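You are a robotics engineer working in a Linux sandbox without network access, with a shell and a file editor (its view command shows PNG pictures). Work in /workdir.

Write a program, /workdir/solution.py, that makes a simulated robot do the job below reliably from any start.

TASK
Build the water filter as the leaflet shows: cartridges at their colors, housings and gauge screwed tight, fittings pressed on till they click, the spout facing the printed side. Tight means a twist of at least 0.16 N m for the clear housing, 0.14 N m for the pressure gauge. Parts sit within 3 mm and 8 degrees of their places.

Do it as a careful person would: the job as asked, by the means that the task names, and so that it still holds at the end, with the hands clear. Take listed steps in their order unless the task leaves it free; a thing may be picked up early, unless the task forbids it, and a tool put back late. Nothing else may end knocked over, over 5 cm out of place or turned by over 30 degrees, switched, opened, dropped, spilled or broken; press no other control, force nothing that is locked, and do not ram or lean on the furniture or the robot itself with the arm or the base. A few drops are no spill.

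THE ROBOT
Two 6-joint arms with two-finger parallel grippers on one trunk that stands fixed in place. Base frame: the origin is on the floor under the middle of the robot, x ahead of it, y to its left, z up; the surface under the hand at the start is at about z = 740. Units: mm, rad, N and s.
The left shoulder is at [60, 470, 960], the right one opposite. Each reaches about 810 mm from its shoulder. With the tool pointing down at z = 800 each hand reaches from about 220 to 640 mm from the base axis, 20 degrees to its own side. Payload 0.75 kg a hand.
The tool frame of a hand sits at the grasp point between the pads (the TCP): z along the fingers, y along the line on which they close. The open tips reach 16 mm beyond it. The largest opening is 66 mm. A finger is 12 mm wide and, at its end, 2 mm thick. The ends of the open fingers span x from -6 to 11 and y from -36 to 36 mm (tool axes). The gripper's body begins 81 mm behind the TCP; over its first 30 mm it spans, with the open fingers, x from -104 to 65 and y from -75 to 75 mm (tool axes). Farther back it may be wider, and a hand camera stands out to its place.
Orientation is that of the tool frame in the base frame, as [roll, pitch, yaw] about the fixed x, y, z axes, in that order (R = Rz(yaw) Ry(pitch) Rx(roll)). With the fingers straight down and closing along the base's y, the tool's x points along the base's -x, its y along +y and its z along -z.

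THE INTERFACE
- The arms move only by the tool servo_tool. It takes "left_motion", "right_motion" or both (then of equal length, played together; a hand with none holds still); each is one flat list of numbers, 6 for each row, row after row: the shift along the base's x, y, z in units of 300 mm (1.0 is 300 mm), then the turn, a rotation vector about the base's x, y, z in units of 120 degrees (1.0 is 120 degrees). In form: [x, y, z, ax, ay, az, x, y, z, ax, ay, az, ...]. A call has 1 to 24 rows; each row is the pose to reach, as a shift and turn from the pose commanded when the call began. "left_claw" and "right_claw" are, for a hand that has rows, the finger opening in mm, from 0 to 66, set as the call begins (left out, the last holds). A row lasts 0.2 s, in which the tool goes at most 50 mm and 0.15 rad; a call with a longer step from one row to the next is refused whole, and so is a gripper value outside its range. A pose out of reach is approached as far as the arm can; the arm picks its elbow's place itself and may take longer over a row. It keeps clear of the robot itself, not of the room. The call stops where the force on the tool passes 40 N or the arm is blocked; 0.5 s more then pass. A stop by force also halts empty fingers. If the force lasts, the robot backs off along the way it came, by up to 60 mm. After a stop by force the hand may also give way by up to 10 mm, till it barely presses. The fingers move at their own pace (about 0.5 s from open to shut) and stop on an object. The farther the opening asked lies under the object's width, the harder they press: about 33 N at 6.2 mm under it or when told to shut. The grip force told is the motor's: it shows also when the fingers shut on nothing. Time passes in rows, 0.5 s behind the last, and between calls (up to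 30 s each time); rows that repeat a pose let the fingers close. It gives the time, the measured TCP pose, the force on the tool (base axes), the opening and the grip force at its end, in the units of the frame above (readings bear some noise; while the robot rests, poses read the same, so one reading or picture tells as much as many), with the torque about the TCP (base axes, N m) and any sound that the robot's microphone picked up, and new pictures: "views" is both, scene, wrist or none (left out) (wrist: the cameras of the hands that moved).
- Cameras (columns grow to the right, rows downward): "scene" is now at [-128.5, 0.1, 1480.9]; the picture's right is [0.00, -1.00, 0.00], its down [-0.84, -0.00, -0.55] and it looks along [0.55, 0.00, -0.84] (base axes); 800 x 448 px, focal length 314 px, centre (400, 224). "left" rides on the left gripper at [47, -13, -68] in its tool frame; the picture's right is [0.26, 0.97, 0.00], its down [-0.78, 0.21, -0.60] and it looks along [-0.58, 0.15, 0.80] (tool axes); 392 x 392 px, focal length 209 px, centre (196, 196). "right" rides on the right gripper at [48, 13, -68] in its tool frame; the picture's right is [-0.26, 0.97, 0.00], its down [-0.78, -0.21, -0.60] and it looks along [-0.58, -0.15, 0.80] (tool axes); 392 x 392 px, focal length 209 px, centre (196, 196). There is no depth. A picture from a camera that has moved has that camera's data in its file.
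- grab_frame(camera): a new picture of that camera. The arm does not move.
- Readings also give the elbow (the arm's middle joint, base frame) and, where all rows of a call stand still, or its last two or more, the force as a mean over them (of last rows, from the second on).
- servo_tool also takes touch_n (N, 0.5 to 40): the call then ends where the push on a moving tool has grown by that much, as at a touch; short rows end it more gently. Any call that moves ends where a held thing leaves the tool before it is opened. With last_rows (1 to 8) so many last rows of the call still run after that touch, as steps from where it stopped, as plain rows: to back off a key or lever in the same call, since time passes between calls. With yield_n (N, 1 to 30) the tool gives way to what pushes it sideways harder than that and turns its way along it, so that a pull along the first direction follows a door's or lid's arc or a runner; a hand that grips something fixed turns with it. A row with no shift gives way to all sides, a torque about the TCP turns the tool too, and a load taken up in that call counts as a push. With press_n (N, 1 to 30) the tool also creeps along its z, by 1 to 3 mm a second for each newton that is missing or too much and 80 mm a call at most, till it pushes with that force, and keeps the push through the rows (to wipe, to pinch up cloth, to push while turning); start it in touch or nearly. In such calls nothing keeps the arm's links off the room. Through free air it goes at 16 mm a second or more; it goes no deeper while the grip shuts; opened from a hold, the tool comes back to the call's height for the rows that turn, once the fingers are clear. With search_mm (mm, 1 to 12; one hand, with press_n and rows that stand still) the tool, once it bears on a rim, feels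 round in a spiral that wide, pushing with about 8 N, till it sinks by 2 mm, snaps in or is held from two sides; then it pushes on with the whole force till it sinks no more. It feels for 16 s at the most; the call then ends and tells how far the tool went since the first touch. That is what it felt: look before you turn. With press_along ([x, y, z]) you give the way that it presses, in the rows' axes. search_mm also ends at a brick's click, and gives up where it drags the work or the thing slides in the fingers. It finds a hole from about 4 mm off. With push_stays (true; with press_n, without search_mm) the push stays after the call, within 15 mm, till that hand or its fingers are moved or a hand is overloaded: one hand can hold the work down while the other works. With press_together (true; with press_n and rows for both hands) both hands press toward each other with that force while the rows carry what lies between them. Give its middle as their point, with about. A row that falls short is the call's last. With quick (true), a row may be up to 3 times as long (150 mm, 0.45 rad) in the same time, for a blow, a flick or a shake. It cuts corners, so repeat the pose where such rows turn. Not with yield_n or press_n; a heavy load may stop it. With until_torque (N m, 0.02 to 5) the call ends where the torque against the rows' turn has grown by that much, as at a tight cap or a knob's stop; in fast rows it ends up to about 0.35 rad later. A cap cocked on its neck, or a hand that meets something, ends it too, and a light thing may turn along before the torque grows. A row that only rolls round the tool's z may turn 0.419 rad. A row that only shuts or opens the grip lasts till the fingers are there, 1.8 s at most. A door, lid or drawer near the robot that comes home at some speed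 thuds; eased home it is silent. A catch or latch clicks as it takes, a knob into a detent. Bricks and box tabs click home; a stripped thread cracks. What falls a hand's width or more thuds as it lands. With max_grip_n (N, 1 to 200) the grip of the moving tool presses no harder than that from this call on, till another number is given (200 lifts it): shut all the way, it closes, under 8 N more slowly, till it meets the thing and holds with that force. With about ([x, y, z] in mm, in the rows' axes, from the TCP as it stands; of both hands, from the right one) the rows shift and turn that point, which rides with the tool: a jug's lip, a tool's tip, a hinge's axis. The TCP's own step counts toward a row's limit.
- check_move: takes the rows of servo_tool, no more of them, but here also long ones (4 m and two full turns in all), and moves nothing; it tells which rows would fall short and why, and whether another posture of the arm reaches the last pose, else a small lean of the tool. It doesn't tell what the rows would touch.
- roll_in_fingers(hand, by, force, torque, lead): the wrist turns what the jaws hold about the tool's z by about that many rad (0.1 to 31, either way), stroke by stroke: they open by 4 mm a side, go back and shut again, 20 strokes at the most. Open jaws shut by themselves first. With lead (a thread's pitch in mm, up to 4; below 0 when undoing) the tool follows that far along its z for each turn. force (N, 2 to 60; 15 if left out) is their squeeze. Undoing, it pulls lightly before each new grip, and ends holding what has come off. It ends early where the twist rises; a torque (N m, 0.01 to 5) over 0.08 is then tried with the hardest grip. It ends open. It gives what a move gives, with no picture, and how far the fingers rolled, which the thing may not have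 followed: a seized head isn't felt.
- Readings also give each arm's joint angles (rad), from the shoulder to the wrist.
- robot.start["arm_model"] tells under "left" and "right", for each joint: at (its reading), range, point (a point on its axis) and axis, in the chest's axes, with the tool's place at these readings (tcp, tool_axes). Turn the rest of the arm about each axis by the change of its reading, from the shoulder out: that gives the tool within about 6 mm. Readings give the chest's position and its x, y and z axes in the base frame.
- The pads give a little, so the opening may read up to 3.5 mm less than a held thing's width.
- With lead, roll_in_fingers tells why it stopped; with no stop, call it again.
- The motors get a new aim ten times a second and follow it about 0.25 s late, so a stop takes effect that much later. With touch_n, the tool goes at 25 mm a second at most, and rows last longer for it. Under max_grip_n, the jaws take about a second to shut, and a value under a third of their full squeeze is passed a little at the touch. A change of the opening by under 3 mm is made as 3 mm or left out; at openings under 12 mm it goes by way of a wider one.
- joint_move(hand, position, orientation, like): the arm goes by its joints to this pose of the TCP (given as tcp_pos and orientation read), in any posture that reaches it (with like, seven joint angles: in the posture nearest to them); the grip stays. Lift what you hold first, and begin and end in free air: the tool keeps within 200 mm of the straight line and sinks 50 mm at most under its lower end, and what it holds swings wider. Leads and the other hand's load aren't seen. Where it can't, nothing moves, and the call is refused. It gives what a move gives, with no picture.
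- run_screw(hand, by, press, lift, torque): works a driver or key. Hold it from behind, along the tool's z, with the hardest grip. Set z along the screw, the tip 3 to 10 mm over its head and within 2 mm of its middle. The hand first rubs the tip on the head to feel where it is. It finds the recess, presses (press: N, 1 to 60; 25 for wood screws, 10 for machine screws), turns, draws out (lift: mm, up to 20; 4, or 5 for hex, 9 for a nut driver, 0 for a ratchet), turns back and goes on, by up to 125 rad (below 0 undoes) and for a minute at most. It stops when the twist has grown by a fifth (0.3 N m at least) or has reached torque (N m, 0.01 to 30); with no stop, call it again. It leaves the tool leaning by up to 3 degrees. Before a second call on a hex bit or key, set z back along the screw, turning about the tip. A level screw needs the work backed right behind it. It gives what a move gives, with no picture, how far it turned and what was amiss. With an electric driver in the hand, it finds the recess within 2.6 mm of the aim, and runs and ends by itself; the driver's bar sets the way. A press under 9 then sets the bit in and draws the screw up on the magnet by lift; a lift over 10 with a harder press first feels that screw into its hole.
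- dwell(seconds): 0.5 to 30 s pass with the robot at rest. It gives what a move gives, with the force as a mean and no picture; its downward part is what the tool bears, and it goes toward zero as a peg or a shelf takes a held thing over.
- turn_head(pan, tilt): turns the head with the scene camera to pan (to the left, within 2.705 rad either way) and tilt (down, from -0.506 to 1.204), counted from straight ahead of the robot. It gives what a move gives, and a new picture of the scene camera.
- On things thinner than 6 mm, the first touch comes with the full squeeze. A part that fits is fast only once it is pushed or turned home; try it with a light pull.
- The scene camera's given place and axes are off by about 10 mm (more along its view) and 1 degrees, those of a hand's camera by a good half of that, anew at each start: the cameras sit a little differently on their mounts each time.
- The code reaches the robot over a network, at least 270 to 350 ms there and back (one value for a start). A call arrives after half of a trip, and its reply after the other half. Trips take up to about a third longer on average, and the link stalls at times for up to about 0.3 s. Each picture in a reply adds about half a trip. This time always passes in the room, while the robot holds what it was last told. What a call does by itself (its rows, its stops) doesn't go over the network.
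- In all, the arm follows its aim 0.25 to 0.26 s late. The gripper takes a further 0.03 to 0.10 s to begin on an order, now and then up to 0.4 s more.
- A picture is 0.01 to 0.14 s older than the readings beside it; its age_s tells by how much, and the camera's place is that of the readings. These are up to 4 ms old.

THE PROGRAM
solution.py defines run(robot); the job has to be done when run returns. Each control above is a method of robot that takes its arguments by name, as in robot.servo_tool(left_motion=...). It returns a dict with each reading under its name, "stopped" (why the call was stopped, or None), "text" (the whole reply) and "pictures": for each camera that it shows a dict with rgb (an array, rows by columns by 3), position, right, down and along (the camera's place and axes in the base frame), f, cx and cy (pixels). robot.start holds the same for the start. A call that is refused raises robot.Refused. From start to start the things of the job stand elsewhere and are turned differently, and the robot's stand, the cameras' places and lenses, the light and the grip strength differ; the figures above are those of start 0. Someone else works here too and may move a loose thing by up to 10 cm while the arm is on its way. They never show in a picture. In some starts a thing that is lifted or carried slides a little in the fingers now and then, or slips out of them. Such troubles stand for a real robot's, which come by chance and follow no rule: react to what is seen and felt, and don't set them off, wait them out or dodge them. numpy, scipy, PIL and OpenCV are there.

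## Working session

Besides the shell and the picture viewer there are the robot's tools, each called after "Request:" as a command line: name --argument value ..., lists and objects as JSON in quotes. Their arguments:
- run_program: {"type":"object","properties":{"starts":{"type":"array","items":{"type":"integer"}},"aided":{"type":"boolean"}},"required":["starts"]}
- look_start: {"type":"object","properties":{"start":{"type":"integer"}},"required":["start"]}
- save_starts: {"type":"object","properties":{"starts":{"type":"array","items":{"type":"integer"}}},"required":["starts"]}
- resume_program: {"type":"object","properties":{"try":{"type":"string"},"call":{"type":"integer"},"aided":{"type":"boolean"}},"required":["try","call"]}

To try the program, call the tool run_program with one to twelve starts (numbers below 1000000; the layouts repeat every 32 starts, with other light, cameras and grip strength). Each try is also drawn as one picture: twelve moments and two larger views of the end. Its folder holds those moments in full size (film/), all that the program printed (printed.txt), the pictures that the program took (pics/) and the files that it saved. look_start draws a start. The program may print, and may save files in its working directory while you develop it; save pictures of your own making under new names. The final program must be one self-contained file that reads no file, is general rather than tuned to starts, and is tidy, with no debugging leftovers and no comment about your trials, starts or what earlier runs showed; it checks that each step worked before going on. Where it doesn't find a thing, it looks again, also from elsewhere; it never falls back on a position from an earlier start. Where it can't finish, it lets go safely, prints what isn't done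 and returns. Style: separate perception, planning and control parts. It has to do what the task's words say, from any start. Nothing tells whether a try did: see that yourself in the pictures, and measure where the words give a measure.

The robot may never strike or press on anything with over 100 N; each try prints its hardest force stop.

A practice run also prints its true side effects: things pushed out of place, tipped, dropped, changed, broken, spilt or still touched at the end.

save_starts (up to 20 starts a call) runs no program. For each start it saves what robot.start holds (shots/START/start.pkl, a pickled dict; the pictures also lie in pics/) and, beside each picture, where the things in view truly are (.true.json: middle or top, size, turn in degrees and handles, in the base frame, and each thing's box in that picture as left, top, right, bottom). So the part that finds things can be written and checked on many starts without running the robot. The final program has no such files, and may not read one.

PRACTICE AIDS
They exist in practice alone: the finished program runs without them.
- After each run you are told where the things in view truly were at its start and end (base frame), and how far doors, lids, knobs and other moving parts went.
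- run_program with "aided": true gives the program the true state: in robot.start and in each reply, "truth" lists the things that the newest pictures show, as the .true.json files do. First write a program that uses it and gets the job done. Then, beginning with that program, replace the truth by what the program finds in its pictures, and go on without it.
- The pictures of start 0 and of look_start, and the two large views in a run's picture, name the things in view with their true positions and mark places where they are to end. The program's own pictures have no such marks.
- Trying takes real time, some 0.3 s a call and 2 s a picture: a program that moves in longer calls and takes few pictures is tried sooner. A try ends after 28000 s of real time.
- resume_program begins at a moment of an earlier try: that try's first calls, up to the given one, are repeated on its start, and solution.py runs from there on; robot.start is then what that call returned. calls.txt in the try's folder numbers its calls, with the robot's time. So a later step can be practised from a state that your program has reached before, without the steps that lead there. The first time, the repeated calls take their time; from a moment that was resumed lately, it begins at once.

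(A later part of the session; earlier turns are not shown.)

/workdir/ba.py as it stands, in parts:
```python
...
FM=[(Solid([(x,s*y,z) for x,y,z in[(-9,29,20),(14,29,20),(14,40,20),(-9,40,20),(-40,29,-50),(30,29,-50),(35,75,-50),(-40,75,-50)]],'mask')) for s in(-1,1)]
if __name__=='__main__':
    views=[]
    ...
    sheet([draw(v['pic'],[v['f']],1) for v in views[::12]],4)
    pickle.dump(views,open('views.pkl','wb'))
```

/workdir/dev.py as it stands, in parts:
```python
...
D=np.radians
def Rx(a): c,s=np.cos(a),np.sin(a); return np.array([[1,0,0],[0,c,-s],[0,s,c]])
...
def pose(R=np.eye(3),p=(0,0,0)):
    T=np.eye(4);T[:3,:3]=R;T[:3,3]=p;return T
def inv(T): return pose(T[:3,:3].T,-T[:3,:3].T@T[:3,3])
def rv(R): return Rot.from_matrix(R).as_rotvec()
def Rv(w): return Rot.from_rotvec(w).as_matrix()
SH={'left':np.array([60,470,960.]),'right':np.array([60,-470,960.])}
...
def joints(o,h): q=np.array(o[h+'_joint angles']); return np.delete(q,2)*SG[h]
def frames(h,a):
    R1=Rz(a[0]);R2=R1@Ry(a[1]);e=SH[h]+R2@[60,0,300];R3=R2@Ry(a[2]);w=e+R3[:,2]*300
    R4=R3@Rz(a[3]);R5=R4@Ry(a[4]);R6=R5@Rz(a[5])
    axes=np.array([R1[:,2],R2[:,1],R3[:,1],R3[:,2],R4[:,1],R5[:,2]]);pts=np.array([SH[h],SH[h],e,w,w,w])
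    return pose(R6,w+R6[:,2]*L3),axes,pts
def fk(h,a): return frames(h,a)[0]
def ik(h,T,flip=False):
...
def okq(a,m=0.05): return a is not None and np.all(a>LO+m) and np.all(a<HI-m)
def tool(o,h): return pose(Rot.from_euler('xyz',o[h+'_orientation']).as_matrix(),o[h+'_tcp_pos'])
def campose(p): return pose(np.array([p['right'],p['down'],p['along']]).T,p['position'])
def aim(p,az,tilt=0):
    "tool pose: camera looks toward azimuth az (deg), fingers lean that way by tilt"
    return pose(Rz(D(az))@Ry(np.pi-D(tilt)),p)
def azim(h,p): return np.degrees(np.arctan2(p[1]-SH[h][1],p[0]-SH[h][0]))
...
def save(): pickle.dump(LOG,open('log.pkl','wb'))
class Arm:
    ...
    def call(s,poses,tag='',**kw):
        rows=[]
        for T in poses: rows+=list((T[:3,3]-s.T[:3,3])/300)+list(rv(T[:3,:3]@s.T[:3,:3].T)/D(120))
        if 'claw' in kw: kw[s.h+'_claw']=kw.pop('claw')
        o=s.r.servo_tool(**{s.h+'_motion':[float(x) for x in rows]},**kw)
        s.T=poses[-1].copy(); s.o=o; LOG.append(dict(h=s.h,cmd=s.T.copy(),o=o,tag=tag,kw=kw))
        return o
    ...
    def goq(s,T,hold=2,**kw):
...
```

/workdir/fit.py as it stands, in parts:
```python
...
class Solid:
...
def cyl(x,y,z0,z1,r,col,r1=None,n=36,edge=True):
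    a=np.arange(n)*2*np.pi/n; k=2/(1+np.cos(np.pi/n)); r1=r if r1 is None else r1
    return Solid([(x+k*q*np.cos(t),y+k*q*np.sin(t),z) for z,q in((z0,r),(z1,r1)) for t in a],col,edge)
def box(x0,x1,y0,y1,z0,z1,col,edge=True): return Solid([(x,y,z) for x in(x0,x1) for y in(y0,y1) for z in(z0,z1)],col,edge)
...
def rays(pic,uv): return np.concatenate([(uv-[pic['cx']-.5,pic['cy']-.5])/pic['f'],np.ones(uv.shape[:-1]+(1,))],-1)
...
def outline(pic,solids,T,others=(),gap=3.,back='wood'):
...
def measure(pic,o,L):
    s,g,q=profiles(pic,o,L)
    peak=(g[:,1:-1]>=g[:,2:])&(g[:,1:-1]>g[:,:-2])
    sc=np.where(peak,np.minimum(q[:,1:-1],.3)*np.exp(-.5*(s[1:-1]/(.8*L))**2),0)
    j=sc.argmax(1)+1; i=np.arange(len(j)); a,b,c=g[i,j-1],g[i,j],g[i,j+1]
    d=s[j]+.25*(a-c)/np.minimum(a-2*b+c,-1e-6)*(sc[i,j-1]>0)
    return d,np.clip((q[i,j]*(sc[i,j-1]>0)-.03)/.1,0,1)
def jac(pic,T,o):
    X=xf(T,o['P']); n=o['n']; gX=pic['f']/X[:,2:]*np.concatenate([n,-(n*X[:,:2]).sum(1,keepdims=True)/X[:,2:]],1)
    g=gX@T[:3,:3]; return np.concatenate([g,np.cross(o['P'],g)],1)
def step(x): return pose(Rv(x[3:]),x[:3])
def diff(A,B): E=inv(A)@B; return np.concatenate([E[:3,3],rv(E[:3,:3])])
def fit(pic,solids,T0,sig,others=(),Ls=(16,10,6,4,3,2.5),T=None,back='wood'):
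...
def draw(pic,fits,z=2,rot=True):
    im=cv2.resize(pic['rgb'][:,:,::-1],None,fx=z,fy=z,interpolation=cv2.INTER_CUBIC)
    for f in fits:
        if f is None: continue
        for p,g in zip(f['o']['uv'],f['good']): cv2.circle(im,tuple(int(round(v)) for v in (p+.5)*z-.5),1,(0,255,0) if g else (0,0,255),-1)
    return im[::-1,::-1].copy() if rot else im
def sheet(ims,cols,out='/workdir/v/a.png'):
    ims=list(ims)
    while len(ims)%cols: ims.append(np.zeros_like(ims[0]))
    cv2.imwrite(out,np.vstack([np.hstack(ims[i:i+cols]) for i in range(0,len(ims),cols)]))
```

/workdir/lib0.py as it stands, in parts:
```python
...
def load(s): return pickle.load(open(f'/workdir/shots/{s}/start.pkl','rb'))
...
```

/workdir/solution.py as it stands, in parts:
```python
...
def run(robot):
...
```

View /workdir/v/a.png

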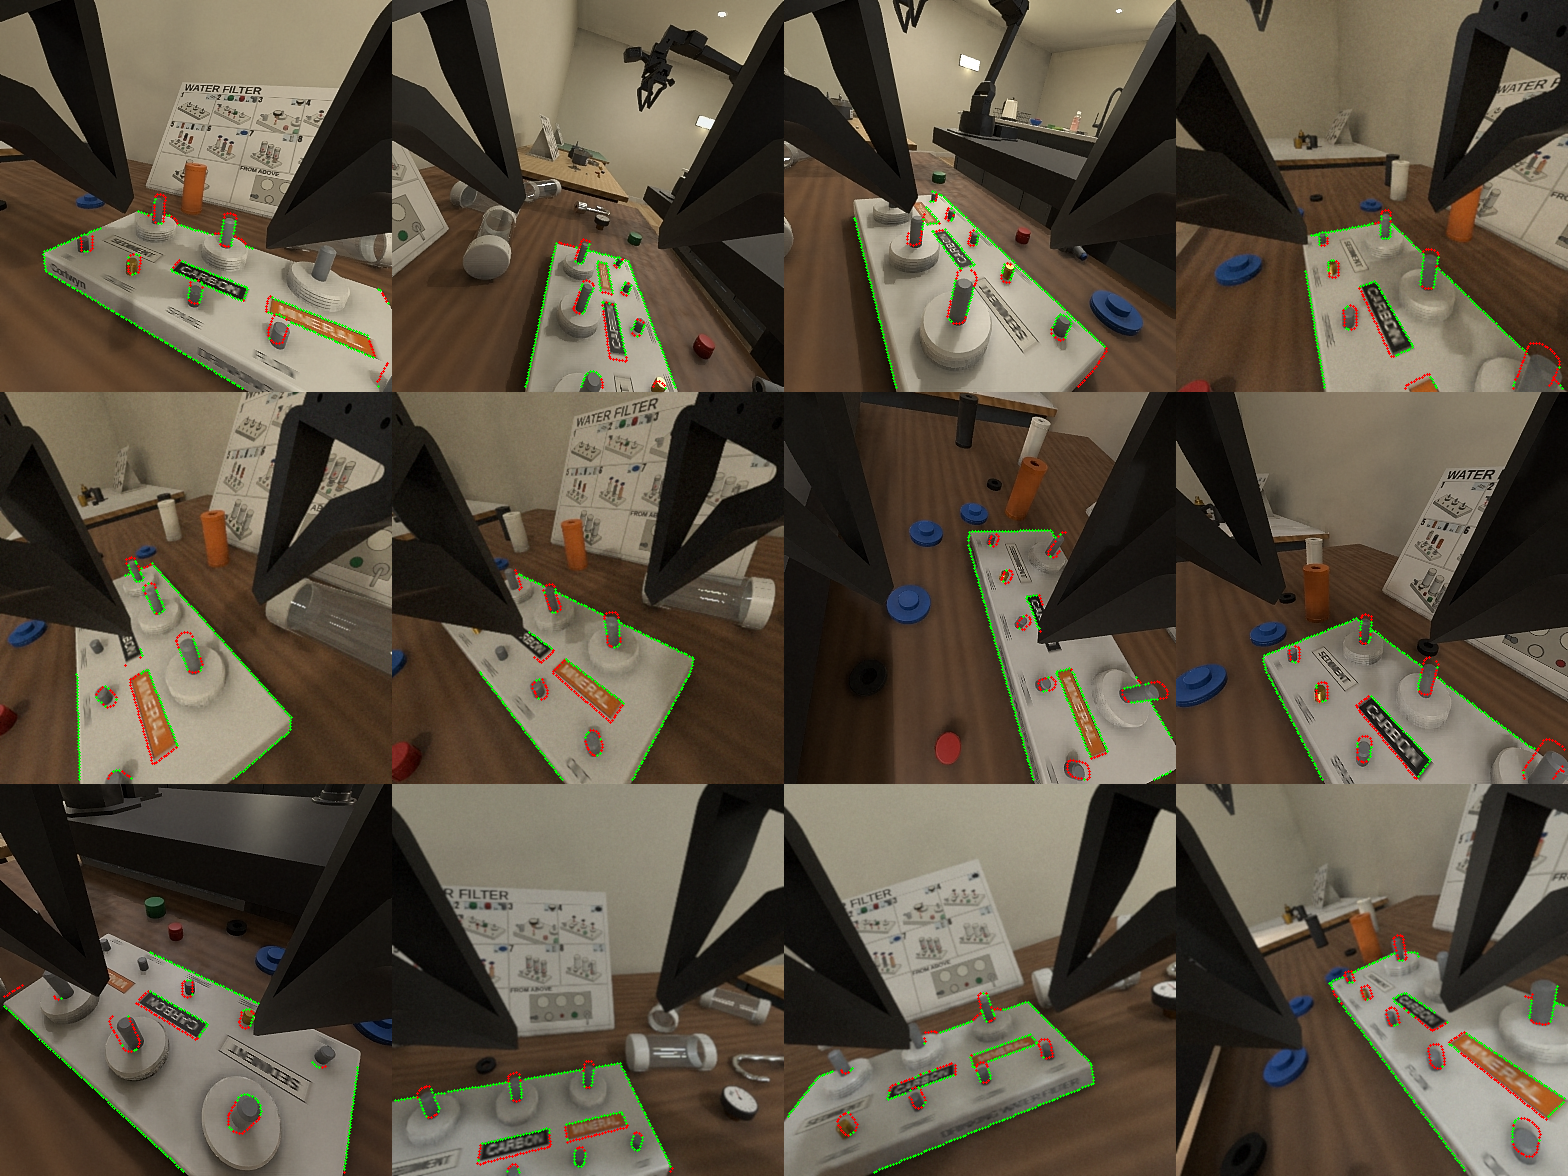

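```bash
cd /workdir; cat > ba2.py <<'E'
from dev import *
from fit import *
import sys
def lathe(x,y,prof,col,n=36,edge=True):
    a=np.arange(n)*2*np.pi/n; k=2/(1+np.cos(np.pi/n))
    return Solid([(x+k*q*np.cos(t),y+k*q*np.sin(t),z) for z,q in prof for t in a],col,edge)
def base_model(p):
    S=[Solid([(sx*(150-c),sy*(p['W']-c),z) for sx in(-1,1) for sy in(-1,1) for z,c in((0,p['c0']),(1.5,0),(p['H']-1.5,0),(p['H'],p['c']))],'white')]
    for i in(-1,0,1):
        S+=[cyl(i*p['px'],p['py'],p['H'],p['bz'],p['br'],'white'),lathe(i*p['px'],p['py'],[(p['bz'],p['pr']),(p['pz']-2,p['pr']),(p['pz'],p['pr']-p['pc'])],'grey')]
    for i in range(5):
        z,r=(p['qz'],p['qr']) if i!=1 else (p['gz'],p['gr'])
        S.append(lathe(p['q%d'%i],p['qy'],[(p['H'],r),(z-1.5,r),(z,r-p['qc'])],'grey' if i!=1 else 'brass'))
    for i,c in((0,'black'),(1,'orange')): S.append(box(i*p['lx']-p['lw']+p['l0'],i*p['lx']+p['lw']+p['l0'],p['ly']-p['lh'],p['ly']+p['lh'],p['H'],p['H']+p['lz'],c))
    return S
def adjust(views,model,p,its,Ls,intr=True,sig=[30,30,30,.15,.15,.15],psig=5.,back='wood'):
    keys=list(p); cams=sorted({(v['run'],v['h']) for v in views})
    for it in range(its):
        S=model(p); dS=[model({**p,k:p[k]+.01}) for k in keys]
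        dV=[np.stack([(d[j].V-S[j].V)/.01 for d in dS],-1) for j in range(len(S))]
        N=len(keys)+4*len(cams); A=np.zeros((N,N)); b=np.zeros(N); sc=[]
        for v in views:
            pic=v['pic']; sg=v.get('sig',sig); f=fit(pic,S,v.get('T0',v['T']),sg,v['oth'],Ls=Ls,T=v['T'],back=back)
            if f is None: continue
            v['T']=T=f['T']; v['f']=f; sc.append((f['score'],f['rms']))
            o=outline(pic,S,T,v['oth'],back=back); d,w0=measure(pic,o,Ls[-1]); J=jac(pic,T,o)
            Jp=np.zeros((len(d),N))
            Jp[:,:len(keys)]=np.array([g@np.einsum('v,vck->ck',w,dV[k]) for g,w,k in zip(J[:,:3],o['w'],o['k'])])
            if intr:
                c=len(keys)+4*cams.index((v['run'],v['h'])); u=rays(pic,o['uv'])[:,:2]; un=(u*o['n']).sum(1)
                Jp[:,c]=un; Jp[:,c+1:c+3]=o['n']; Jp[:,c+3]=un*(u**2).sum(1)
            w=w0/(1+(d/(Ls[-1]/2.5))**2)**2
            Pi=np.diag(1/np.array(sg,float)**2); Hv=J.T@(J*w[:,None])+Pi; C=Jp.T@(J*w[:,None])
            A+=Jp.T@(Jp*w[:,None])-C@np.linalg.solve(Hv,C.T); b+=Jp.T@(w*d)-C@np.linalg.solve(Hv,J.T@(w*d)-Pi@diff(v.get('T0',T),T))
        x=np.linalg.solve(A+np.eye(N)/psig**2,b)
        for k,dx in zip(keys,x): p[k]=round(float(p[k]+dx),2)
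        print(np.mean(sc,0),p)
        if intr: print(x[len(keys):].reshape(-1,4))
    return p
if __name__=='__main__':
    views=pickle.load(open('views.pkl','rb'))
    p=dict(W=68,H=22,c=1,c0=1,px=88,py=32,bz=37,br=23,pz=66,pr=6,pc=1,qc=1,q0=-124,q1=-62,q2=0,q3=62,q4=124,qy=-41,qz=34,gz=34,qr=5,gr=5,lx=88,lw=35,ly=-13,lh=9,l0=0,lz=.1)
    p=adjust(views[::3],base_model,p,4,(8,6),False)
    p=adjust(views[::2],base_model,p,3,(4,3),False)
    p=adjust(views,base_model,p,1,(5,3,2),True)
    sheet([draw(v['pic'],[v['f']],2) for v in views[0:100:50]],2)
    pickle.dump(views,open('views.pkl','wb')); pickle.dump(p,open('basep.pkl','wb'))
E
time python3 ba2.py | tail -n 12
```

```text
[0.71 0.42] {'W': 67.83, 'H': 23.29, 'c': 1.15, 'c0': 1.26, 'px': 88.15, 'py': 28.57, 'bz': 37.58, 'br': 24.64, 'pz': 67.06, 'pr': 5.88, 'pc': 1.27, 'qc': 1.41, 'q0': -124.46, 'q1': -62.32, 'q2': -0.01, 'q3': 62.09, 'q4': 124.04, 'qy': -43.69, 'qz': 35.94, 'gz': 35.65, 'qr': 4.82, 'gr': 4.54, 'lx': 87.95, 'lw': 33.84, 'ly': -13.85, 'lh': 8.13, 'l0': 0.11, 'lz': 0.14}
[0.97 0.26] {'W': 67.89, 'H': 23.36, 'c': 1.36, 'c0': 1.26, 'px': 88.2, 'py': 27.98, 'bz': 37.36, 'br': 24.51, 'pz': 67.37, 'pr': 5.84, 'pc': 1.6, 'qc': 1.49, 'q0': -124.36, 'q1': -62.21, 'q2': -0.01, 'q3': 62.14, 'q4': 124.22, 'qy': -44.13, 'qz': 36.31, 'gz': 35.96, 'qr': 4.89, 'gr': 4.73, 'lx': 87.76, 'lw': 33.69, 'ly': -14.08, 'lh': 8.09, 'l0': 0.26, 'lz': 0.19}
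[0.98 0.21] {'W': 67.9, 'H': 23.36, 'c': 1.63, 'c0': 1.26, 'px': 88.2, 'py': 27.95, 'bz': 37.3, 'br': 23.95, 'pz': 67.5, 'pr': 5.83, 'pc': 2.0, 'qc': 1.55, 'q0': -124.35, 'q1': -62.16, 'q2': 0.01, 'q3': 62.15, 'q4': 124.23, 'qy': -44.15, 'qz': 36.34, 'gz': 36.0, 'qr': 4.89, 'gr': 4.75, 'lx': 87.71, 'lw': 33.67, 'ly': -14.1, 'lh': 8.09, 'l0': 0.3, 'lz': 0.16}
[0.98 0.21] {'W': 67.9, 'H': 23.35, 'c': 1.66, 'c0': 1.26, 'px': 88.2, 'py': 27.95, 'bz': 37.33, 'br': 23.53, 'pz': 67.5, 'pr': 5.83, 'pc': 2.07, 'qc': 1.54, 'q0': -124.35, 'q1': -62.17, 'q2': 0.01, 'q3': 62.15, 'q4': 124.23, 'qy': -44.16, 'qz': 36.34, 'gz': 35.99, 'qr': 4.89, 'gr': 4.77, 'lx': 87.7, 'lw': 33.66, 'ly': -14.1, 'lh': 8.09, 'l0': 0.3, 'lz': 0.17}
[0.98 0.22] {'W': 67.93, 'H': 23.21, 'c': 1.74, 'c0': 1.34, 'px': 88.2, 'py': 28.03, 'bz': 37.13, 'br': 23.31, 'pz': 67.32, 'pr': 5.84, 'pc': 2.03, 'qc': 1.59, 'q0': -124.27, 'q1': -62.13, 'q2': 0.01, 'q3': 62.16, 'q4': 124.26, 'qy': -44.11, 'qz': 36.19, 'gz': 35.89, 'qr': 4.91, 'gr': 4.76, 'lx': 87.6, 'lw': 33.71, 'ly': -14.07, 'lh': 8.12, 'l0': 0.41, 'lz': 0.16}
[0.98 0.22] {'W': 67.93, 'H': 23.18, 'c': 1.8, 'c0': 1.37, 'px': 88.2, 'py': 28.03, 'bz': 37.1, 'br': 23.17, 'pz': 67.28, 'pr': 5.85, 'pc': 2.02, 'qc': 1.62, 'q0': -124.26, 'q1': -62.12, 'q2': 0.01, 'q3': 62.15, 'q4': 124.25, 'qy': -44.11, 'qz': 36.17, 'gz': 35.87, 'qr': 4.91, 'gr': 4.76, 'lx': 87.54, 'lw': 33.72, 'ly': -14.07, 'lh': 8.12, 'l0': 0.47, 'lz': 0.16}
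[0.98 0.22] {'W': 67.93, 'H': 23.19, 'c': 1.85, 'c0': 1.38, 'px': 88.19, 'py': 28.03, 'bz': 37.1, 'br': 23.09, 'pz': 67.28, 'pr': 5.85, 'pc': 2.02, 'qc': 1.65, 'q0': -124.25, 'q1': -62.11, 'q2': 0.01, 'q3': 62.15, 'q4': 124.24, 'qy': -44.11, 'qz': 36.17, 'gz': 35.87, 'qr': 4.91, 'gr': 4.76, 'lx': 87.52, 'lw': 33.72, 'ly': -14.06, 'lh': 8.12, 'l0': 0.5, 'lz': 0.15}
[0.98 0.21] {'W': 67.9, 'H': 23.12, 'c': 1.92, 'c0': 1.38, 'px': 88.19, 'py': 28.03, 'bz': 37.01, 'br': 22.94, 'pz': 67.18, 'pr': 5.84, 'pc': 2.06, 'qc': 1.63, 'q0': -124.26, 'q1': -62.1, 'q2': -0.01, 'q3': 62.09, 'q4': 124.19, 'qy': -44.1, 'qz': 36.11, 'gz': 35.76, 'qr': 4.9, 'gr': 4.77, 'lx': 87.51, 'lw': 33.73, 'ly': -14.05, 'lh': 8.12, 'l0': 0.46, 'lz': 0.12}
[[-0.45 -0.1   0.08 -0.13]
 [ 0.24  0.09  0.6   0.  ]
 [-0.31 -0.2   0.16 -0.15]
 [ 0.83  0.17  0.73  0.13]]
real	0m19.141s
user	0m18.867s
sys	0m0.416s
```

View /workdir/v/a.png

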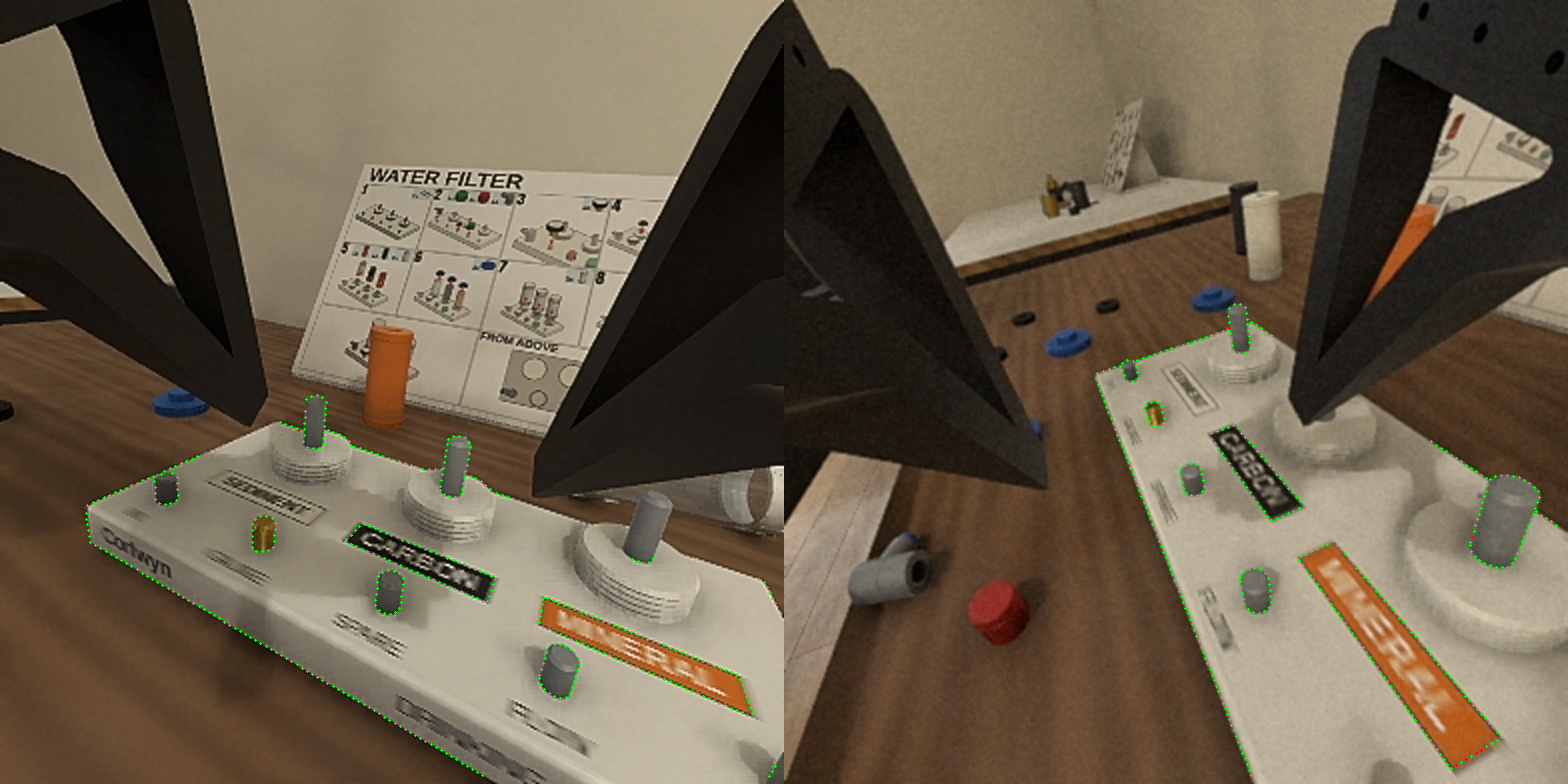

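```bash
cd /workdir; cat > kin.py <<'E'
from dev import *
from fit import *
from scipy.optimize import least_squares
views=pickle.load(open('views.pkl','rb'))
def grav(h,a,m=(0.8,0.55,0.35,1.0)):
    T,ax,pt=frames(h,a); w=pt[3]; e=pt[2]
    ms=[((SH[h]+e)/2,m[0],2),((e+w)/2,m[1],3),(w+T[:3,2]*80-T[:3,0]*10,m[3],6)]
    tau=np.zeros(6)
    for c,mm,n in ms:
        for j in range(n): tau[j]+=np.cross((c-pt[j])/1000,[0,0,-9.81*mm])@ax[j]
    return tau
def solve(V,mode,verbose=True):
    h=V[0]['h']; A=np.array([ik(h,tool(v['l']['o'],h)) for v in V]); G=np.array([grav(h,a) for a in A])
    E=np.array([ik(h,v['l']['cmd'])-a for v,a in zip(V,A)])
    C0=inv(tool(V[0]['l']['o'],h))@campose(V[0]['pic']); C0[:3,:3]=Rv(rv(C0[:3,:3]))
    W=[v['B']@pose(p=[0,0,2.9])@inv(v['T']) for v in V]
    def res(x,reg=True):
        r=[]
        for a,g,e,w in zip(A,G,E,W):
            q=a+D(x[:6])
            if 'g' in mode: q=q+D(x[12:18])*g
            if 's' in mode: q=q+D(x[18:24])*np.tanh(g/0.05)
            if 'e' in mode: q=q+x[24:30]*e
            M=fk(h,q)@C0@step(np.r_[x[6:9],D(x[9:12])])
            if 'b' in mode: M=pose(p=SH[h])@step(np.r_[x[30:33],D(x[33:36])])@pose(p=-SH[h])@M
            r.append(np.r_[M[:3,3]-w[:3,3],np.degrees(rv(M[:3,:3]@w[:3,:3].T))*3])
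        r=np.array(r)
        return np.r_[r.ravel(),x*0.05] if reg else r
    s=least_squares(res,np.zeros(36),loss='soft_l1'); r=res(s.x,False); r[:,3:]/=3
    print(V[0]['run'],h,mode,'rms',np.sqrt((r**2).mean(0)),'raw',np.sqrt((res(0*s.x,False)**2).mean(0))/[1,1,1,3,3,3])
    if verbose:
        for n,i in (('off',0),('cam',6),('g',12),('s',18),('e',24),('b',30)):
            if i<12 or n in mode: print('    ',n,s.x[i:i+6])
    return r,A,G,E
if __name__=='__main__':
  for run in('005_start0','005_start7'):
    for h in SH:
        V=[v for v in views if v['run']==run and v['h']==h]
        solve(V,'',False); solve(V,'g',False); solve(V,'gs'); solve(V,'gseb')
E
python3 kin.py
```

```text
005_start0 left  rms [1.84 1.56 1.   0.14 0.14 0.17] raw [4.5  2.81 3.5  3.06 0.9  2.38]
005_start0 left g rms [1.46 1.43 0.54 0.22 0.22 0.07] raw [4.5  2.81 3.5  3.06 0.9  2.38]
005_start0 left gs rms [1.45 1.43 0.55 0.22 0.22 0.07] raw [4.5  2.81 3.5  3.06 0.9  2.38]
     off [ 0.46 -1.02  0.42 -2.86 -2.09 -0.61]
     cam [-0.67 -2.98 -2.02 -0.31  0.2   0.11]
     g [ 0.    0.11  0.15  1.1  -0.26 -0.46]
     s [ 0.   -1.03  0.43 -0.03  0.03 -0.17]
005_start0 left gseb rms [0.37 0.27 0.37 0.07 0.11 0.05] raw [4.5  2.81 3.5  3.06 0.9  2.38]
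     off [ 0.31  0.21 -0.1  -2.75 -1.76 -0.35]
     cam [-0.13 -1.43 -2.72 -0.06  0.35 -0.03]
     g [ 0.    0.01 -0.06  0.21  0.06 -0.19]
     s [ 0.    0.21 -0.1  -0.02 -0.01  0.02]
     e [ 0.04  0.01  0.02 -0.04 -0.01 -0.03]
     b [-6.24  3.62  0.71 -0.29 -0.23  0.31]
005_start0 right  rms [1.54 1.84 1.31 0.22 0.15 0.09] raw [11.14  9.35  5.23  2.56  1.82  1.48]
005_start0 right g rms [1.47 1.75 0.81 0.26 0.16 0.07] raw [11.14  9.35  5.23  2.56  1.82  1.48]
005_start0 right gs rms [1.48 1.76 0.81 0.25 0.15 0.07] raw [11.14  9.35  5.23  2.56  1.82  1.48]
     off [ 0.12 -1.49  0.94  1.25 -2.66 -1.41]
     cam [ -0.87  -7.09 -10.78  -0.86   0.05  -0.77]
     g [ 0.    0.16  0.05  0.61  0.23 -0.1 ]
     s [-0.   -1.49  0.94  0.01 -0.06 -0.35]
005_start0 right gseb rms [0.33 0.3  0.39 0.1  0.1  0.07] raw [11.14  9.35  5.23  2.56  1.82  1.48]
     off [-0.29  0.22  0.16  1.55 -2.52 -1.97]
     cam [ -1.38  -2.91 -12.36  -0.49   0.3   -0.71]
     g [ 0.   -0.   -0.15  0.05  0.16  0.27]
     s [ 0.    0.23  0.16 -0.02 -0.01 -0.17]
     e [ 0.04  0.02  0.01 -0.02 -0.02 -0.02]
     b [-10.65  -2.97   0.99  -0.    -0.37  -0.3 ]
005_start7 left  rms [0.65 0.81 0.61 0.13 0.15 0.09] raw [6.46 6.88 3.68 1.36 0.45 0.68]
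005_start7 left g rms [0.54 0.7  0.45 0.17 0.13 0.07] raw [6.46 6.88 3.68 1.36 0.45 0.68]
005_start7 left gs rms [0.54 0.7  0.45 0.17 0.12 0.07] raw [6.46 6.88 3.68 1.36 0.45 0.68]
     off [-0.05 -0.59  0.35 -0.89 -1.09 -1.98]
     cam [-5.72 -3.6   6.25 -0.15 -1.89  2.04]
     g [ 0.    0.06  0.    0.78 -0.13  0.06]
     s [ 0.   -0.59  0.35 -0.08  0.04 -0.2 ]
005_start7 left gseb rms [0.34 0.26 0.39 0.07 0.12 0.06] raw [6.46 6.88 3.68 1.36 0.45 0.68]
     off [ 0.11  0.02  0.07 -0.94 -1.03 -1.68]
     cam [-5.26 -2.98  6.03 -0.   -1.9   1.95]
     g [-0.    0.01 -0.07  0.23  0.01  0.08]
     s [-0.    0.02  0.07 -0.05  0.01 -0.06]
     e [ 0.11  0.01  0.03  0.03 -0.    0.04]
     b [-3.95  1.15  1.16 -0.01 -0.1   0.11]
005_start7 right  rms [0.55 0.41 3.79 0.36 0.58 0.14] raw [2.08 3.06 3.92 0.78 1.7  0.67]
005_start7 right g rms [0.54 0.4  3.8  0.36 0.57 0.14] raw [2.08 3.06 3.92 0.78 1.7  0.67]
005_start7 right gs rms [0.55 0.38 3.81 0.36 0.57 0.14] raw [2.08 3.06 3.92 0.78 1.7  0.67]
     off [ 0.69  0.04 -0.14 -1.53 -0.18  0.29]
     cam [ 0.15  2.72  1.77 -0.6   0.02  0.17]
     g [-0.    0.01  0.07  0.4  -0.11 -0.16]
     s [ 0.    0.04 -0.14 -0.13 -0.05  0.17]
005_start7 right gseb rms [0.47 0.41 3.46 0.35 0.54 0.11] raw [2.08 3.06 3.92 0.78 1.7  0.67]
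     off [ 0.2  -0.32  0.09 -1.19 -0.05  0.07]
     cam [-0.03  3.17  1.31 -0.53  0.2   0.2 ]
     g [ 0.    0.02 -0.1  -0.25 -0.14 -0.19]
     s [-0.   -0.32  0.09 -0.04  0.    0.14]
     e [ 0.03 -0.01 -0.    0.01 -0.01  0.01]
     b [-1.63  0.98 -1.1  -0.71  0.    0.21]
```

```bash
cd /workdir
cat > kin2.py <<'E'
from kin import *
def true_tool(h,x,a): return pose(p=SH[h])@step(np.r_[x[12:15],D(x[15:17]),0])@pose(p=-SH[h])@fk(h,a+D(x[:6]))
CAM={'left':pose(Rv(rv(np.array([[0.2570,0.9664,0.],[-0.7752,0.2058,-0.5972],[-0.5771,0.1535,0.8022]]).T)),[47.5,-12.6,-66.5]),
     'right':pose(Rv(rv(np.array([[-0.2555,0.9668,0.],[-0.7755,-0.205,-0.5972],[-0.5775,-0.153,0.802]]).T)),[47.4,12.3,-68.3])}
def cam_of(h,x): return CAM[h]@step(np.r_[x[6:9],D(x[9:12])])
if __name__=='__main__':
  cal={}
  for run in('005_start0','005_start7'):
    for h in SH:
        V=[v for v in views if v['run']==run and v['h']==h]
        A=np.array([ik(h,tool(v['l']['o'],h)) for v in V]); W=[v['B']@pose(p=[0,0,2.9])@inv(v['T']) for v in V]
        def res(x,reg=True):
            r=np.array([diff(w,true_tool(h,x,a)@cam_of(h,x))*[1,1,1,170,170,170] for a,w in zip(A,W)])
            return np.r_[r.ravel(),x*0.05] if reg else r
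        s=least_squares(res,np.zeros(17),loss='cauchy'); cal[int(run[9:]),h]=s.x; print(run,h,s.x,np.median(abs(res(s.x,0)),0),np.abs(res(s.x,0)).max())
        Cs=np.array([diff(CAM[h],inv(tool(v['l']['o'],h))@campose(v['pic'])) for v in V]); print('   reported mount',Cs.mean(0),Cs.std(0))
        E=np.array([ik(h,v['l']['cmd'])-a for v,a in zip(V,A)]); tau=[]
        for v,a in zip(V,A):
            T,ax,pt=frames(h,a); o=v['l']['o']; F=np.array(o[h+'_mean force']); M=np.array(o[h+'_wrist_torque'])
            tau.append((np.cross((T[:3,3]-pt)/1000,F)*ax).sum(1)+ax@M)
        tau=np.array(tau); G=np.array([grav(h,a) for a in A])
        for j in range(6):
            X=np.c_[E[:,j],np.ones(len(E))]; c=np.linalg.lstsq(X,tau[:,j],rcond=None)[0]; print('     j',j,c,'res',round((X@c-tau[:,j]).std(),2),'tau sd',round(tau[:,j].std(),2))
  pickle.dump(cal,open('cal.pkl','wb'))
E
python3 kin2.py
```

```text
005_start0 left [ 0.64  0.29 -0.44 -2.7  -1.75 -0.48 -0.36 -1.46 -3.77 -0.06  0.33  0.03 -6.5   3.45  0.64 -0.18 -0.07] [0.28 0.23 0.13 0.15 0.12 0.16] 1.1590763350014868
   reported mount [ 0.12 -0.03 -0.43  0.   -0.    0.  ] [0.31 0.23 0.25 0.   0.   0.  ]
     j 0 [-53.85  -0.2 ] res 1.0 tau sd 1.06
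     j 1 [17.13  1.23] res 1.33 tau sd 1.39
     j 2 [-23.49   1.29] res 4.48 tau sd 4.52
     j 3 [-3.   -0.03] res 0.29 tau sd 0.29
     j 4 [0.86 0.89] res 3.36 tau sd 3.36
     j 5 [-1.31 -0.  ] res 0.05 tau sd 0.05
005_start0 right [ -0.61   0.36  -0.16   1.53  -2.47  -1.87  -1.04  -2.6  -11.94  -0.36   0.48  -0.84 -10.65  -2.5    0.28   0.04  -0.4 ] [0.25 0.33 0.15 0.23 0.18 0.13] 1.5351432924142046
   reported mount [ 0.68  0.07  0.28  0.    0.   -0.  ] [0.28 0.28 0.32 0.   0.   0.  ]
     j 0 [-32.62   0.21] res 1.09 tau sd 1.11
     j 1 [33.54  1.56] res 1.06 tau sd 1.36
     j 2 [-32.72   0.48] res 4.62 tau sd 4.76
     j 3 [-1.25 -0.05] res 0.23 tau sd 0.23
     j 4 [16.82  0.74] res 3.68 tau sd 3.71
     j 5 [ 0.35 -0.  ] res 0.05 tau sd 0.05
005_start7 left [ 0.22 -0.03 -0.2  -0.88 -0.98 -1.6  -5.22 -2.72  5.53  0.09 -1.85  1.89 -4.23  1.2   0.69  0.07  0.02] [0.29 0.38 0.1  0.25 0.17 0.12] 0.8938349450454469
   reported mount [ 0.15  0.04 -0.34  0.   -0.    0.  ] [0.27 0.26 0.23 0.   0.   0.  ]
     j 0 [3.51 0.09] res 1.33 tau sd 1.33
     j 1 [20.66  1.29] res 1.32 tau sd 1.42
     j 2 [-25.55   0.7 ] res 4.9 tau sd 4.96
     j 3 [ 3.24 -0.03] res 0.31 tau sd 0.32
     j 4 [5.76 0.46] res 3.77 tau sd 3.78
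     j 5 [ 0.21 -0.  ] res 0.04 tau sd 0.04
005_start7 right [ 0.36  0.12 -0.15 -1.23 -0.18  0.31  0.72  2.89  1.57 -0.54  0.44 -0.03 -2.23  1.05  0.34 -0.28 -0.2 ] [0.34 0.34 0.16 0.23 0.21 0.13] 18.94404107305536
   reported mount [ 0.55 -0.    0.13  0.    0.   -0.  ] [0.44 0.36 0.41 0.   0.   0.  ]
     j 0 [ 5.4  -0.04] res 1.28 tau sd 1.28
     j 1 [32.31  1.48] res 1.14 tau sd 1.35
     j 2 [-31.25   0.06] res 4.8 tau sd 4.87
     j 3 [1.85 0.06] res 0.37 tau sd 0.37
     j 4 [-0.75  0.21] res 3.68 tau sd 3.68
     j 5 [-0.61 -0.01] res 0.04 tau sd 0.04
```

```bash
cd /workdir; cat >> dev.py <<'E'
def step(x): return pose(Rv(x[3:]),x[:3])
def diff(A,B): E=inv(A)@B; return np.concatenate([E[:3,3],rv(E[:3,:3])])
CAM={'left':pose(Rv(rv(np.array([[0.2570,0.9664,0.],[-0.7752,0.2058,-0.5972],[-0.5771,0.1535,0.8022]]).T)),[47.5,-12.6,-66.5]),
     'right':pose(Rv(rv(np.array([[-0.2555,0.9668,0.],[-0.7755,-0.205,-0.5972],[-0.5775,-0.153,0.802]]).T)),[47.4,12.3,-68.3])}
def shoulder(h,x): return pose(p=SH[h])@step(np.r_[x[12:15],D(x[15:17]),0])@pose(p=-SH[h])
def true_tool(h,x,a): return shoulder(h,x)@fk(h,a+D(x[:6]))
def cam_of(h,x): return CAM[h]@step(np.r_[x[6:9],D(x[9:12])])
def read_pose(h,x,T):
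    a=ik(h,inv(shoulder(h,x))@T); return None if a is None else fk(h,a-D(x[:6]))
def seen_tool(h,x,o): return true_tool(h,x,ik(h,tool(o,h),joints(o,h)[4]<0))
E
cat > solution.py <<'E'
import sys; sys.path.insert(0,'/workdir')
from dev import *
cal=pickle.load(open('/workdir/cal.pkl','rb'))
def look_at(h,eye,target,up=(0,0,1),off=0):
    z=np.array(target,float)-eye; z/=np.linalg.norm(z); x=np.cross(up,z); x/=np.linalg.norm(x)
    return pose(np.c_[x,np.cross(z,x),z]@Rx(-off),eye)@inv(CAM[h])
def run(robot):
    rng=np.random.default_rng(1)
    A={h:Arm(robot,h) for h in SH}; L,R=A['left'],A['right']
    for h in A: A[h].goq(aim([330,SH[h][1],1100],0))
    # friction
    for h,p,tilt in(('right',[380,-100,900],0),('left',[400,0,900],30)):
        a=A[h]; T=aim(p,azim(h,p),tilt); a.goq(T); q=ik(h,T)
        for k in list(range(0,5))+list(range(3,-7,-1))+list(range(-5,7))+[6,6,0,0]:
            a.call([fk(h,q+D(.6*k)*np.array([.4,1,-1,1,1,1]))]*2,tag='fr')
            print(h[0],k,np.degrees(ik(h,tool(a.o,h))-q),a.o[h+'_ft_force'],a.o[h+'_wrist_torque'])
        for t in(.5,2,8): o=robot.dwell(seconds=t); print('dwell',np.degrees(ik(h,tool(o,h))-q))
        for w in(66,54,42,30,20,12,66):
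            a.call([a.T]*5,claw=w,views='wrist',tag='fing')
        a.goq(aim([330,SH[h][1],1100],0))
    # gripper from the other hand
    p=np.array([330,60,1000.])
    L.goq(aim(p,-50,0))
    R.goq(look_at('right',np.array([330,-190,1010.]),p+[0,0,40],off=D(12)))
    for az in(-180,-135,-90,-45,0,45,90):
        L.goq(aim(p,az,0),hold=3); R.call([R.T],views='wrist',tag='grip')
    for az in(-90,):
        L.goq(aim(p+[0,0,30],az,0)); L.goq(aim(p+[0,0,10],az,75),hold=3); R.call([R.T],views='wrist',tag='grip')
    for h in A: A[h].goq(aim([330,SH[h][1],1100],0))
    parts=[('left','seal',[408,413,745]),('left','cap',[351,335,748]),('left','white',[601,367,785]),('left','black',[635,476,785]),('left','orange',[609,170,785]),('left','elbow',[235,102,750]),('left','red',[288,48,750]),
           ('right','green',[309,-224,750]),('right','gauge',[396,-260,756]),('right','spout',[420,-385,750]),('right','housing',[620,-420,768]),('right','housing2',[666,-195,768])]
    last=None
    for h,n,c in parts:
        a=A[h]; c=np.array(c,float); got=0
        if last and last!=h: A[last].goq(aim([330,SH[last][1],1100],0))
        last=h; big=n in('white','black','orange','spout','housing','housing2')
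        for az,el in((-80,50),(-40,70),(0,45),(40,60),(80,45),(120,65)):
            for dist in ((150,180) if big else (125,150)):
                b=D(azim(h,c)+az); eye=c+dist*np.array([-np.cos(b)*np.cos(D(el)),-np.sin(b)*np.cos(D(el)),np.sin(D(el))])
                T=look_at(h,eye,c,off=D(12)); T=read_pose(h,cal[0,h],T)
                if T is not None and okq(ik(h,T),.1) and ik(h,T)[2]>.5 and T[2,3]>(850 if big and n!='spout' else 795) and not(eye[0]<230 and eye[2]<870):
                    U=T.copy(); U[2,3]+=70
                    if not okq(ik(h,U)): continue
                    a.goq(U,hold=0); a.goq(T,hold=3,views='wrist',tag=n); a.goq(U,hold=0); got+=1; break
        print(n,got)
    save()
E
```

```text
(no output)
```

Request:
run_program --starts '[0]'

```text
start 0: the program ran to its end; ended at 568 s after 279 calls; force stops 0; side effects: none; picture: runs/006_start0/film.png
truly, at the start (base frame, mm): filter base middle [432.0, 57.0, 775.0], turned -90.0 degrees; rubber seal middle [306.0, 459.0, 744.0], turned -147.0 degrees; white cartridge middle [601.0, 367.0, 785.0], turned 104.0 degrees; blue centering cap middle [289.0, 189.0, 748.0], turned -48.0 degrees; rubber seal middle [408.0, 413.0, 744.0], turned 44.0 degrees; black cartridge middle [635.0, 476.0, 785.0], turned 85.0 degrees; blue centering cap middle [351.0, 335.0, 748.0], turned -115.0 degrees; rubber seal middle [271.0, 365.0, 744.0], turned 120.0 degrees; orange cartridge middle [609.0, 170.0, 785.0], turned -153.0 degrees; blue centering cap middle [513.0, 328.0, 748.0], turned 21.0 degrees; inlet elbow middle [235.0, 102.0, 749.0], turned -106.0 degrees; red port cap middle [288.0, 48.0, 749.0], turned -126.0 degrees; green flow knob middle [309.0, -224.0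, 751.0], turned -172.0 degrees; pressure gauge middle [396.0, -260.0, 756.0], turned 146.0 degrees; clear housing middle [599.0, -63.0, 768.0], turned 103.0 degrees; clear housing middle [666.0, -195.0, 768.0], turned -10.0 degrees
truly, at the end (base frame, mm): filter base middle [432.0, 57.0, 775.0], turned -90.0 degrees; rubber seal middle [306.0, 459.0, 744.0], turned -147.0 degrees; white cartridge middle [601.0, 367.0, 785.0], turned 104.0 degrees; blue centering cap middle [289.0, 189.0, 748.0], turned -48.0 degrees; rubber seal middle [408.0, 413.0, 744.0], turned 44.0 degrees; black cartridge middle [635.0, 476.0, 785.0], turned 85.0 degrees; blue centering cap middle [351.0, 335.0, 748.0], turned -115.0 degrees; rubber seal middle [271.0, 365.0, 744.0], turned 120.0 degrees; orange cartridge middle [609.0, 170.0, 785.0], turned -153.0 degrees; blue centering cap middle [513.0, 328.0, 748.0], turned 21.0 degrees; inlet elbow middle [235.0, 102.0, 749.0], turned -106.0 degrees; red port cap middle [288.0, 48.0, 749.0], turned -126.0 degrees; green flow knob middle [309.0, -224.0, 751.0], turned -172.0 degrees; pressure gauge middle [396.0, -260.0, 756.0], turned 146.0 degrees; clear housing middle [599.0, -63.0, 768.0], turned 103.0 degrees; clear housing middle [666.0, -195.0, 768.0], turned -10.0 degrees
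2  1.76  3.2 ] [-11.6, 13.6, -0.8] [-0.27, -0.12, 0.03]
l 4 [ 1.15  1.71 -1.18  0.45  2.1   3.93] [-10.1, 12.0, -0.5] [-0.29, -0.05, 0.06]
l 3 [ 1.21  1.71 -1.18  0.06  2.06  3.94] [-3.0, 2.1, 1.4] [0.32, 0.11, -0.09]
l 2 [ 1.02  1.74 -1.21 -0.2   1.82  3.1 ] [4.6, -4.5, 1.3] [0.29, 0.09, -0.05]
l 1 [ 0.77  1.72 -0.73 -0.92  1.11  2.62] [8.5, -10.4, -0.5] [0.28, 0.03, -0.09]
l 0 [ 0.51  1.66  0.42 -1.43 -0.08  1.85] [12.6, -15.8, -2.4] [0.32, 0.13, -0.05]
l -1 [ 0.28  1.28  0.77 -1.95 -0.48  0.8 ] [11.0, -15.3, -2.9] [0.27, 0.19, -0.01]
l -2 [ 0.12  0.57  1.47 -2.91 -1.16  0.95] [7.1, -10.2, -3.9] [-0.02, -0.11, -0.03]
l -3 [-0.1   0.    2.03 -3.75 -1.64  0.07] [11.8, -14.9, -1.3] [0.27, 0.13, -0.07]
l -4 [-0.46 -0.52  2.47 -3.92 -2.04 -0.88] [10.9, -15.1, -3.6] [0.2, 0.22, 0.04]
l -5 [-0.79 -1.25  3.29 -4.35 -3.03 -1.57] [11.2, -15.5, -1.2] [0.27, 0.12, -0.07]
l -6 [-0.92 -1.79  3.89 -5.36 -3.64 -1.82] [10.4, -12.6, -3.1] [0.08, -0.02, -0.03]
l -5 [-0.92 -1.83  3.86 -4.86 -3.36 -1.57] [-1.1, 1.7, -4.6] [-0.25, -0.09, 0.09]
l -4 [-0.8  -1.8   3.7  -4.   -2.8  -0.83] [-3.5, 2.7, -3.5] [0.09, 0.02, 0.0]
l -3 [-0.57 -1.89  3.11 -4.01 -2.16  0.09] [-4.6, 6.4, -1.0] [-0.17, -0.05, 0.04]
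l -2 [-0.33 -1.8   2.24 -2.65 -1.25  0.28] [-9.2, 13.6, -0.8] [-0.26, -0.04, 0.01]
l -1 [-0.18 -1.23  1.67 -2.31 -0.87  0.91] [-10.0, 13.6, -1.7] [-0.27, -0.1, 0.11]
l 0 [ 0.28 -0.74  1.22 -2.1  -0.36  1.82] [-10.0, 13.9, -0.8] [-0.22, -0.14, 0.04]
l 1 [ 0.54  0.05  0.42 -1.15  0.44  2.34] [-11.0, 14.3, -0.1] [-0.27, -0.13, 0.03]
l 2 [ 0.7   0.44  0.23 -0.67  0.62  2.91] [-10.2, 12.3, 0.6] [-0.21, -0.04, 0.05]
l 3 [ 0.78  1.21 -0.79  0.27  1.79  3.13] [-10.3, 13.2, -0.9] [-0.29, -0.11, 0.04]
l 4 [ 1.17  1.73 -1.17  0.49  2.11  4.08] [-10.5, 12.0, -0.3] [-0.24, -0.04, 0.06]
l 5 [ 1.46  2.38 -1.97  1.17  2.96  4.78] [-11.1, 12.7, -0.2] [-0.31, -0.1, 0.03]
l 6 [ 1.6   3.13 -2.68  1.94  3.64  4.99] [-11.7, 14.0, 1.2] [-0.2, -0.2, -0.03]
l 6 [ 1.64  3.16 -2.73  1.91  3.65  5.05] [-10.8, 12.5, 0.5] [-0.14, -0.2, -0.03]
l 6 [ 1.64  3.16 -2.73  1.91  3.66  5.05] [-8.6, 10.2, 0.8] [-0.16, -0.2, -0.02]
l 0 [ 0.36  1.9   0.07 -1.11  0.48  1.45] [12.2, -16.0, -3.5] [0.26, 0.0, -0.02]
l 0 [ 0.35  1.78  0.15 -1.11  0.35  1.34] [10.3, -13.7, -2.7] [0.19, -0.01, -0.06]
dwell [ 0.33  1.74  0.17 -1.09  0.36  1.41]
dwell [ 0.33  1.61  0.3  -1.28  0.37  1.56]
dwell [ 0.29  1.32  0.49 -1.25  0.3   1.51]
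seal 6
cap 6
white 6
black 4
orange 1
elbow 4
red 5
green 6
gauge 6
spout 6
housing 3
housing2 0
```

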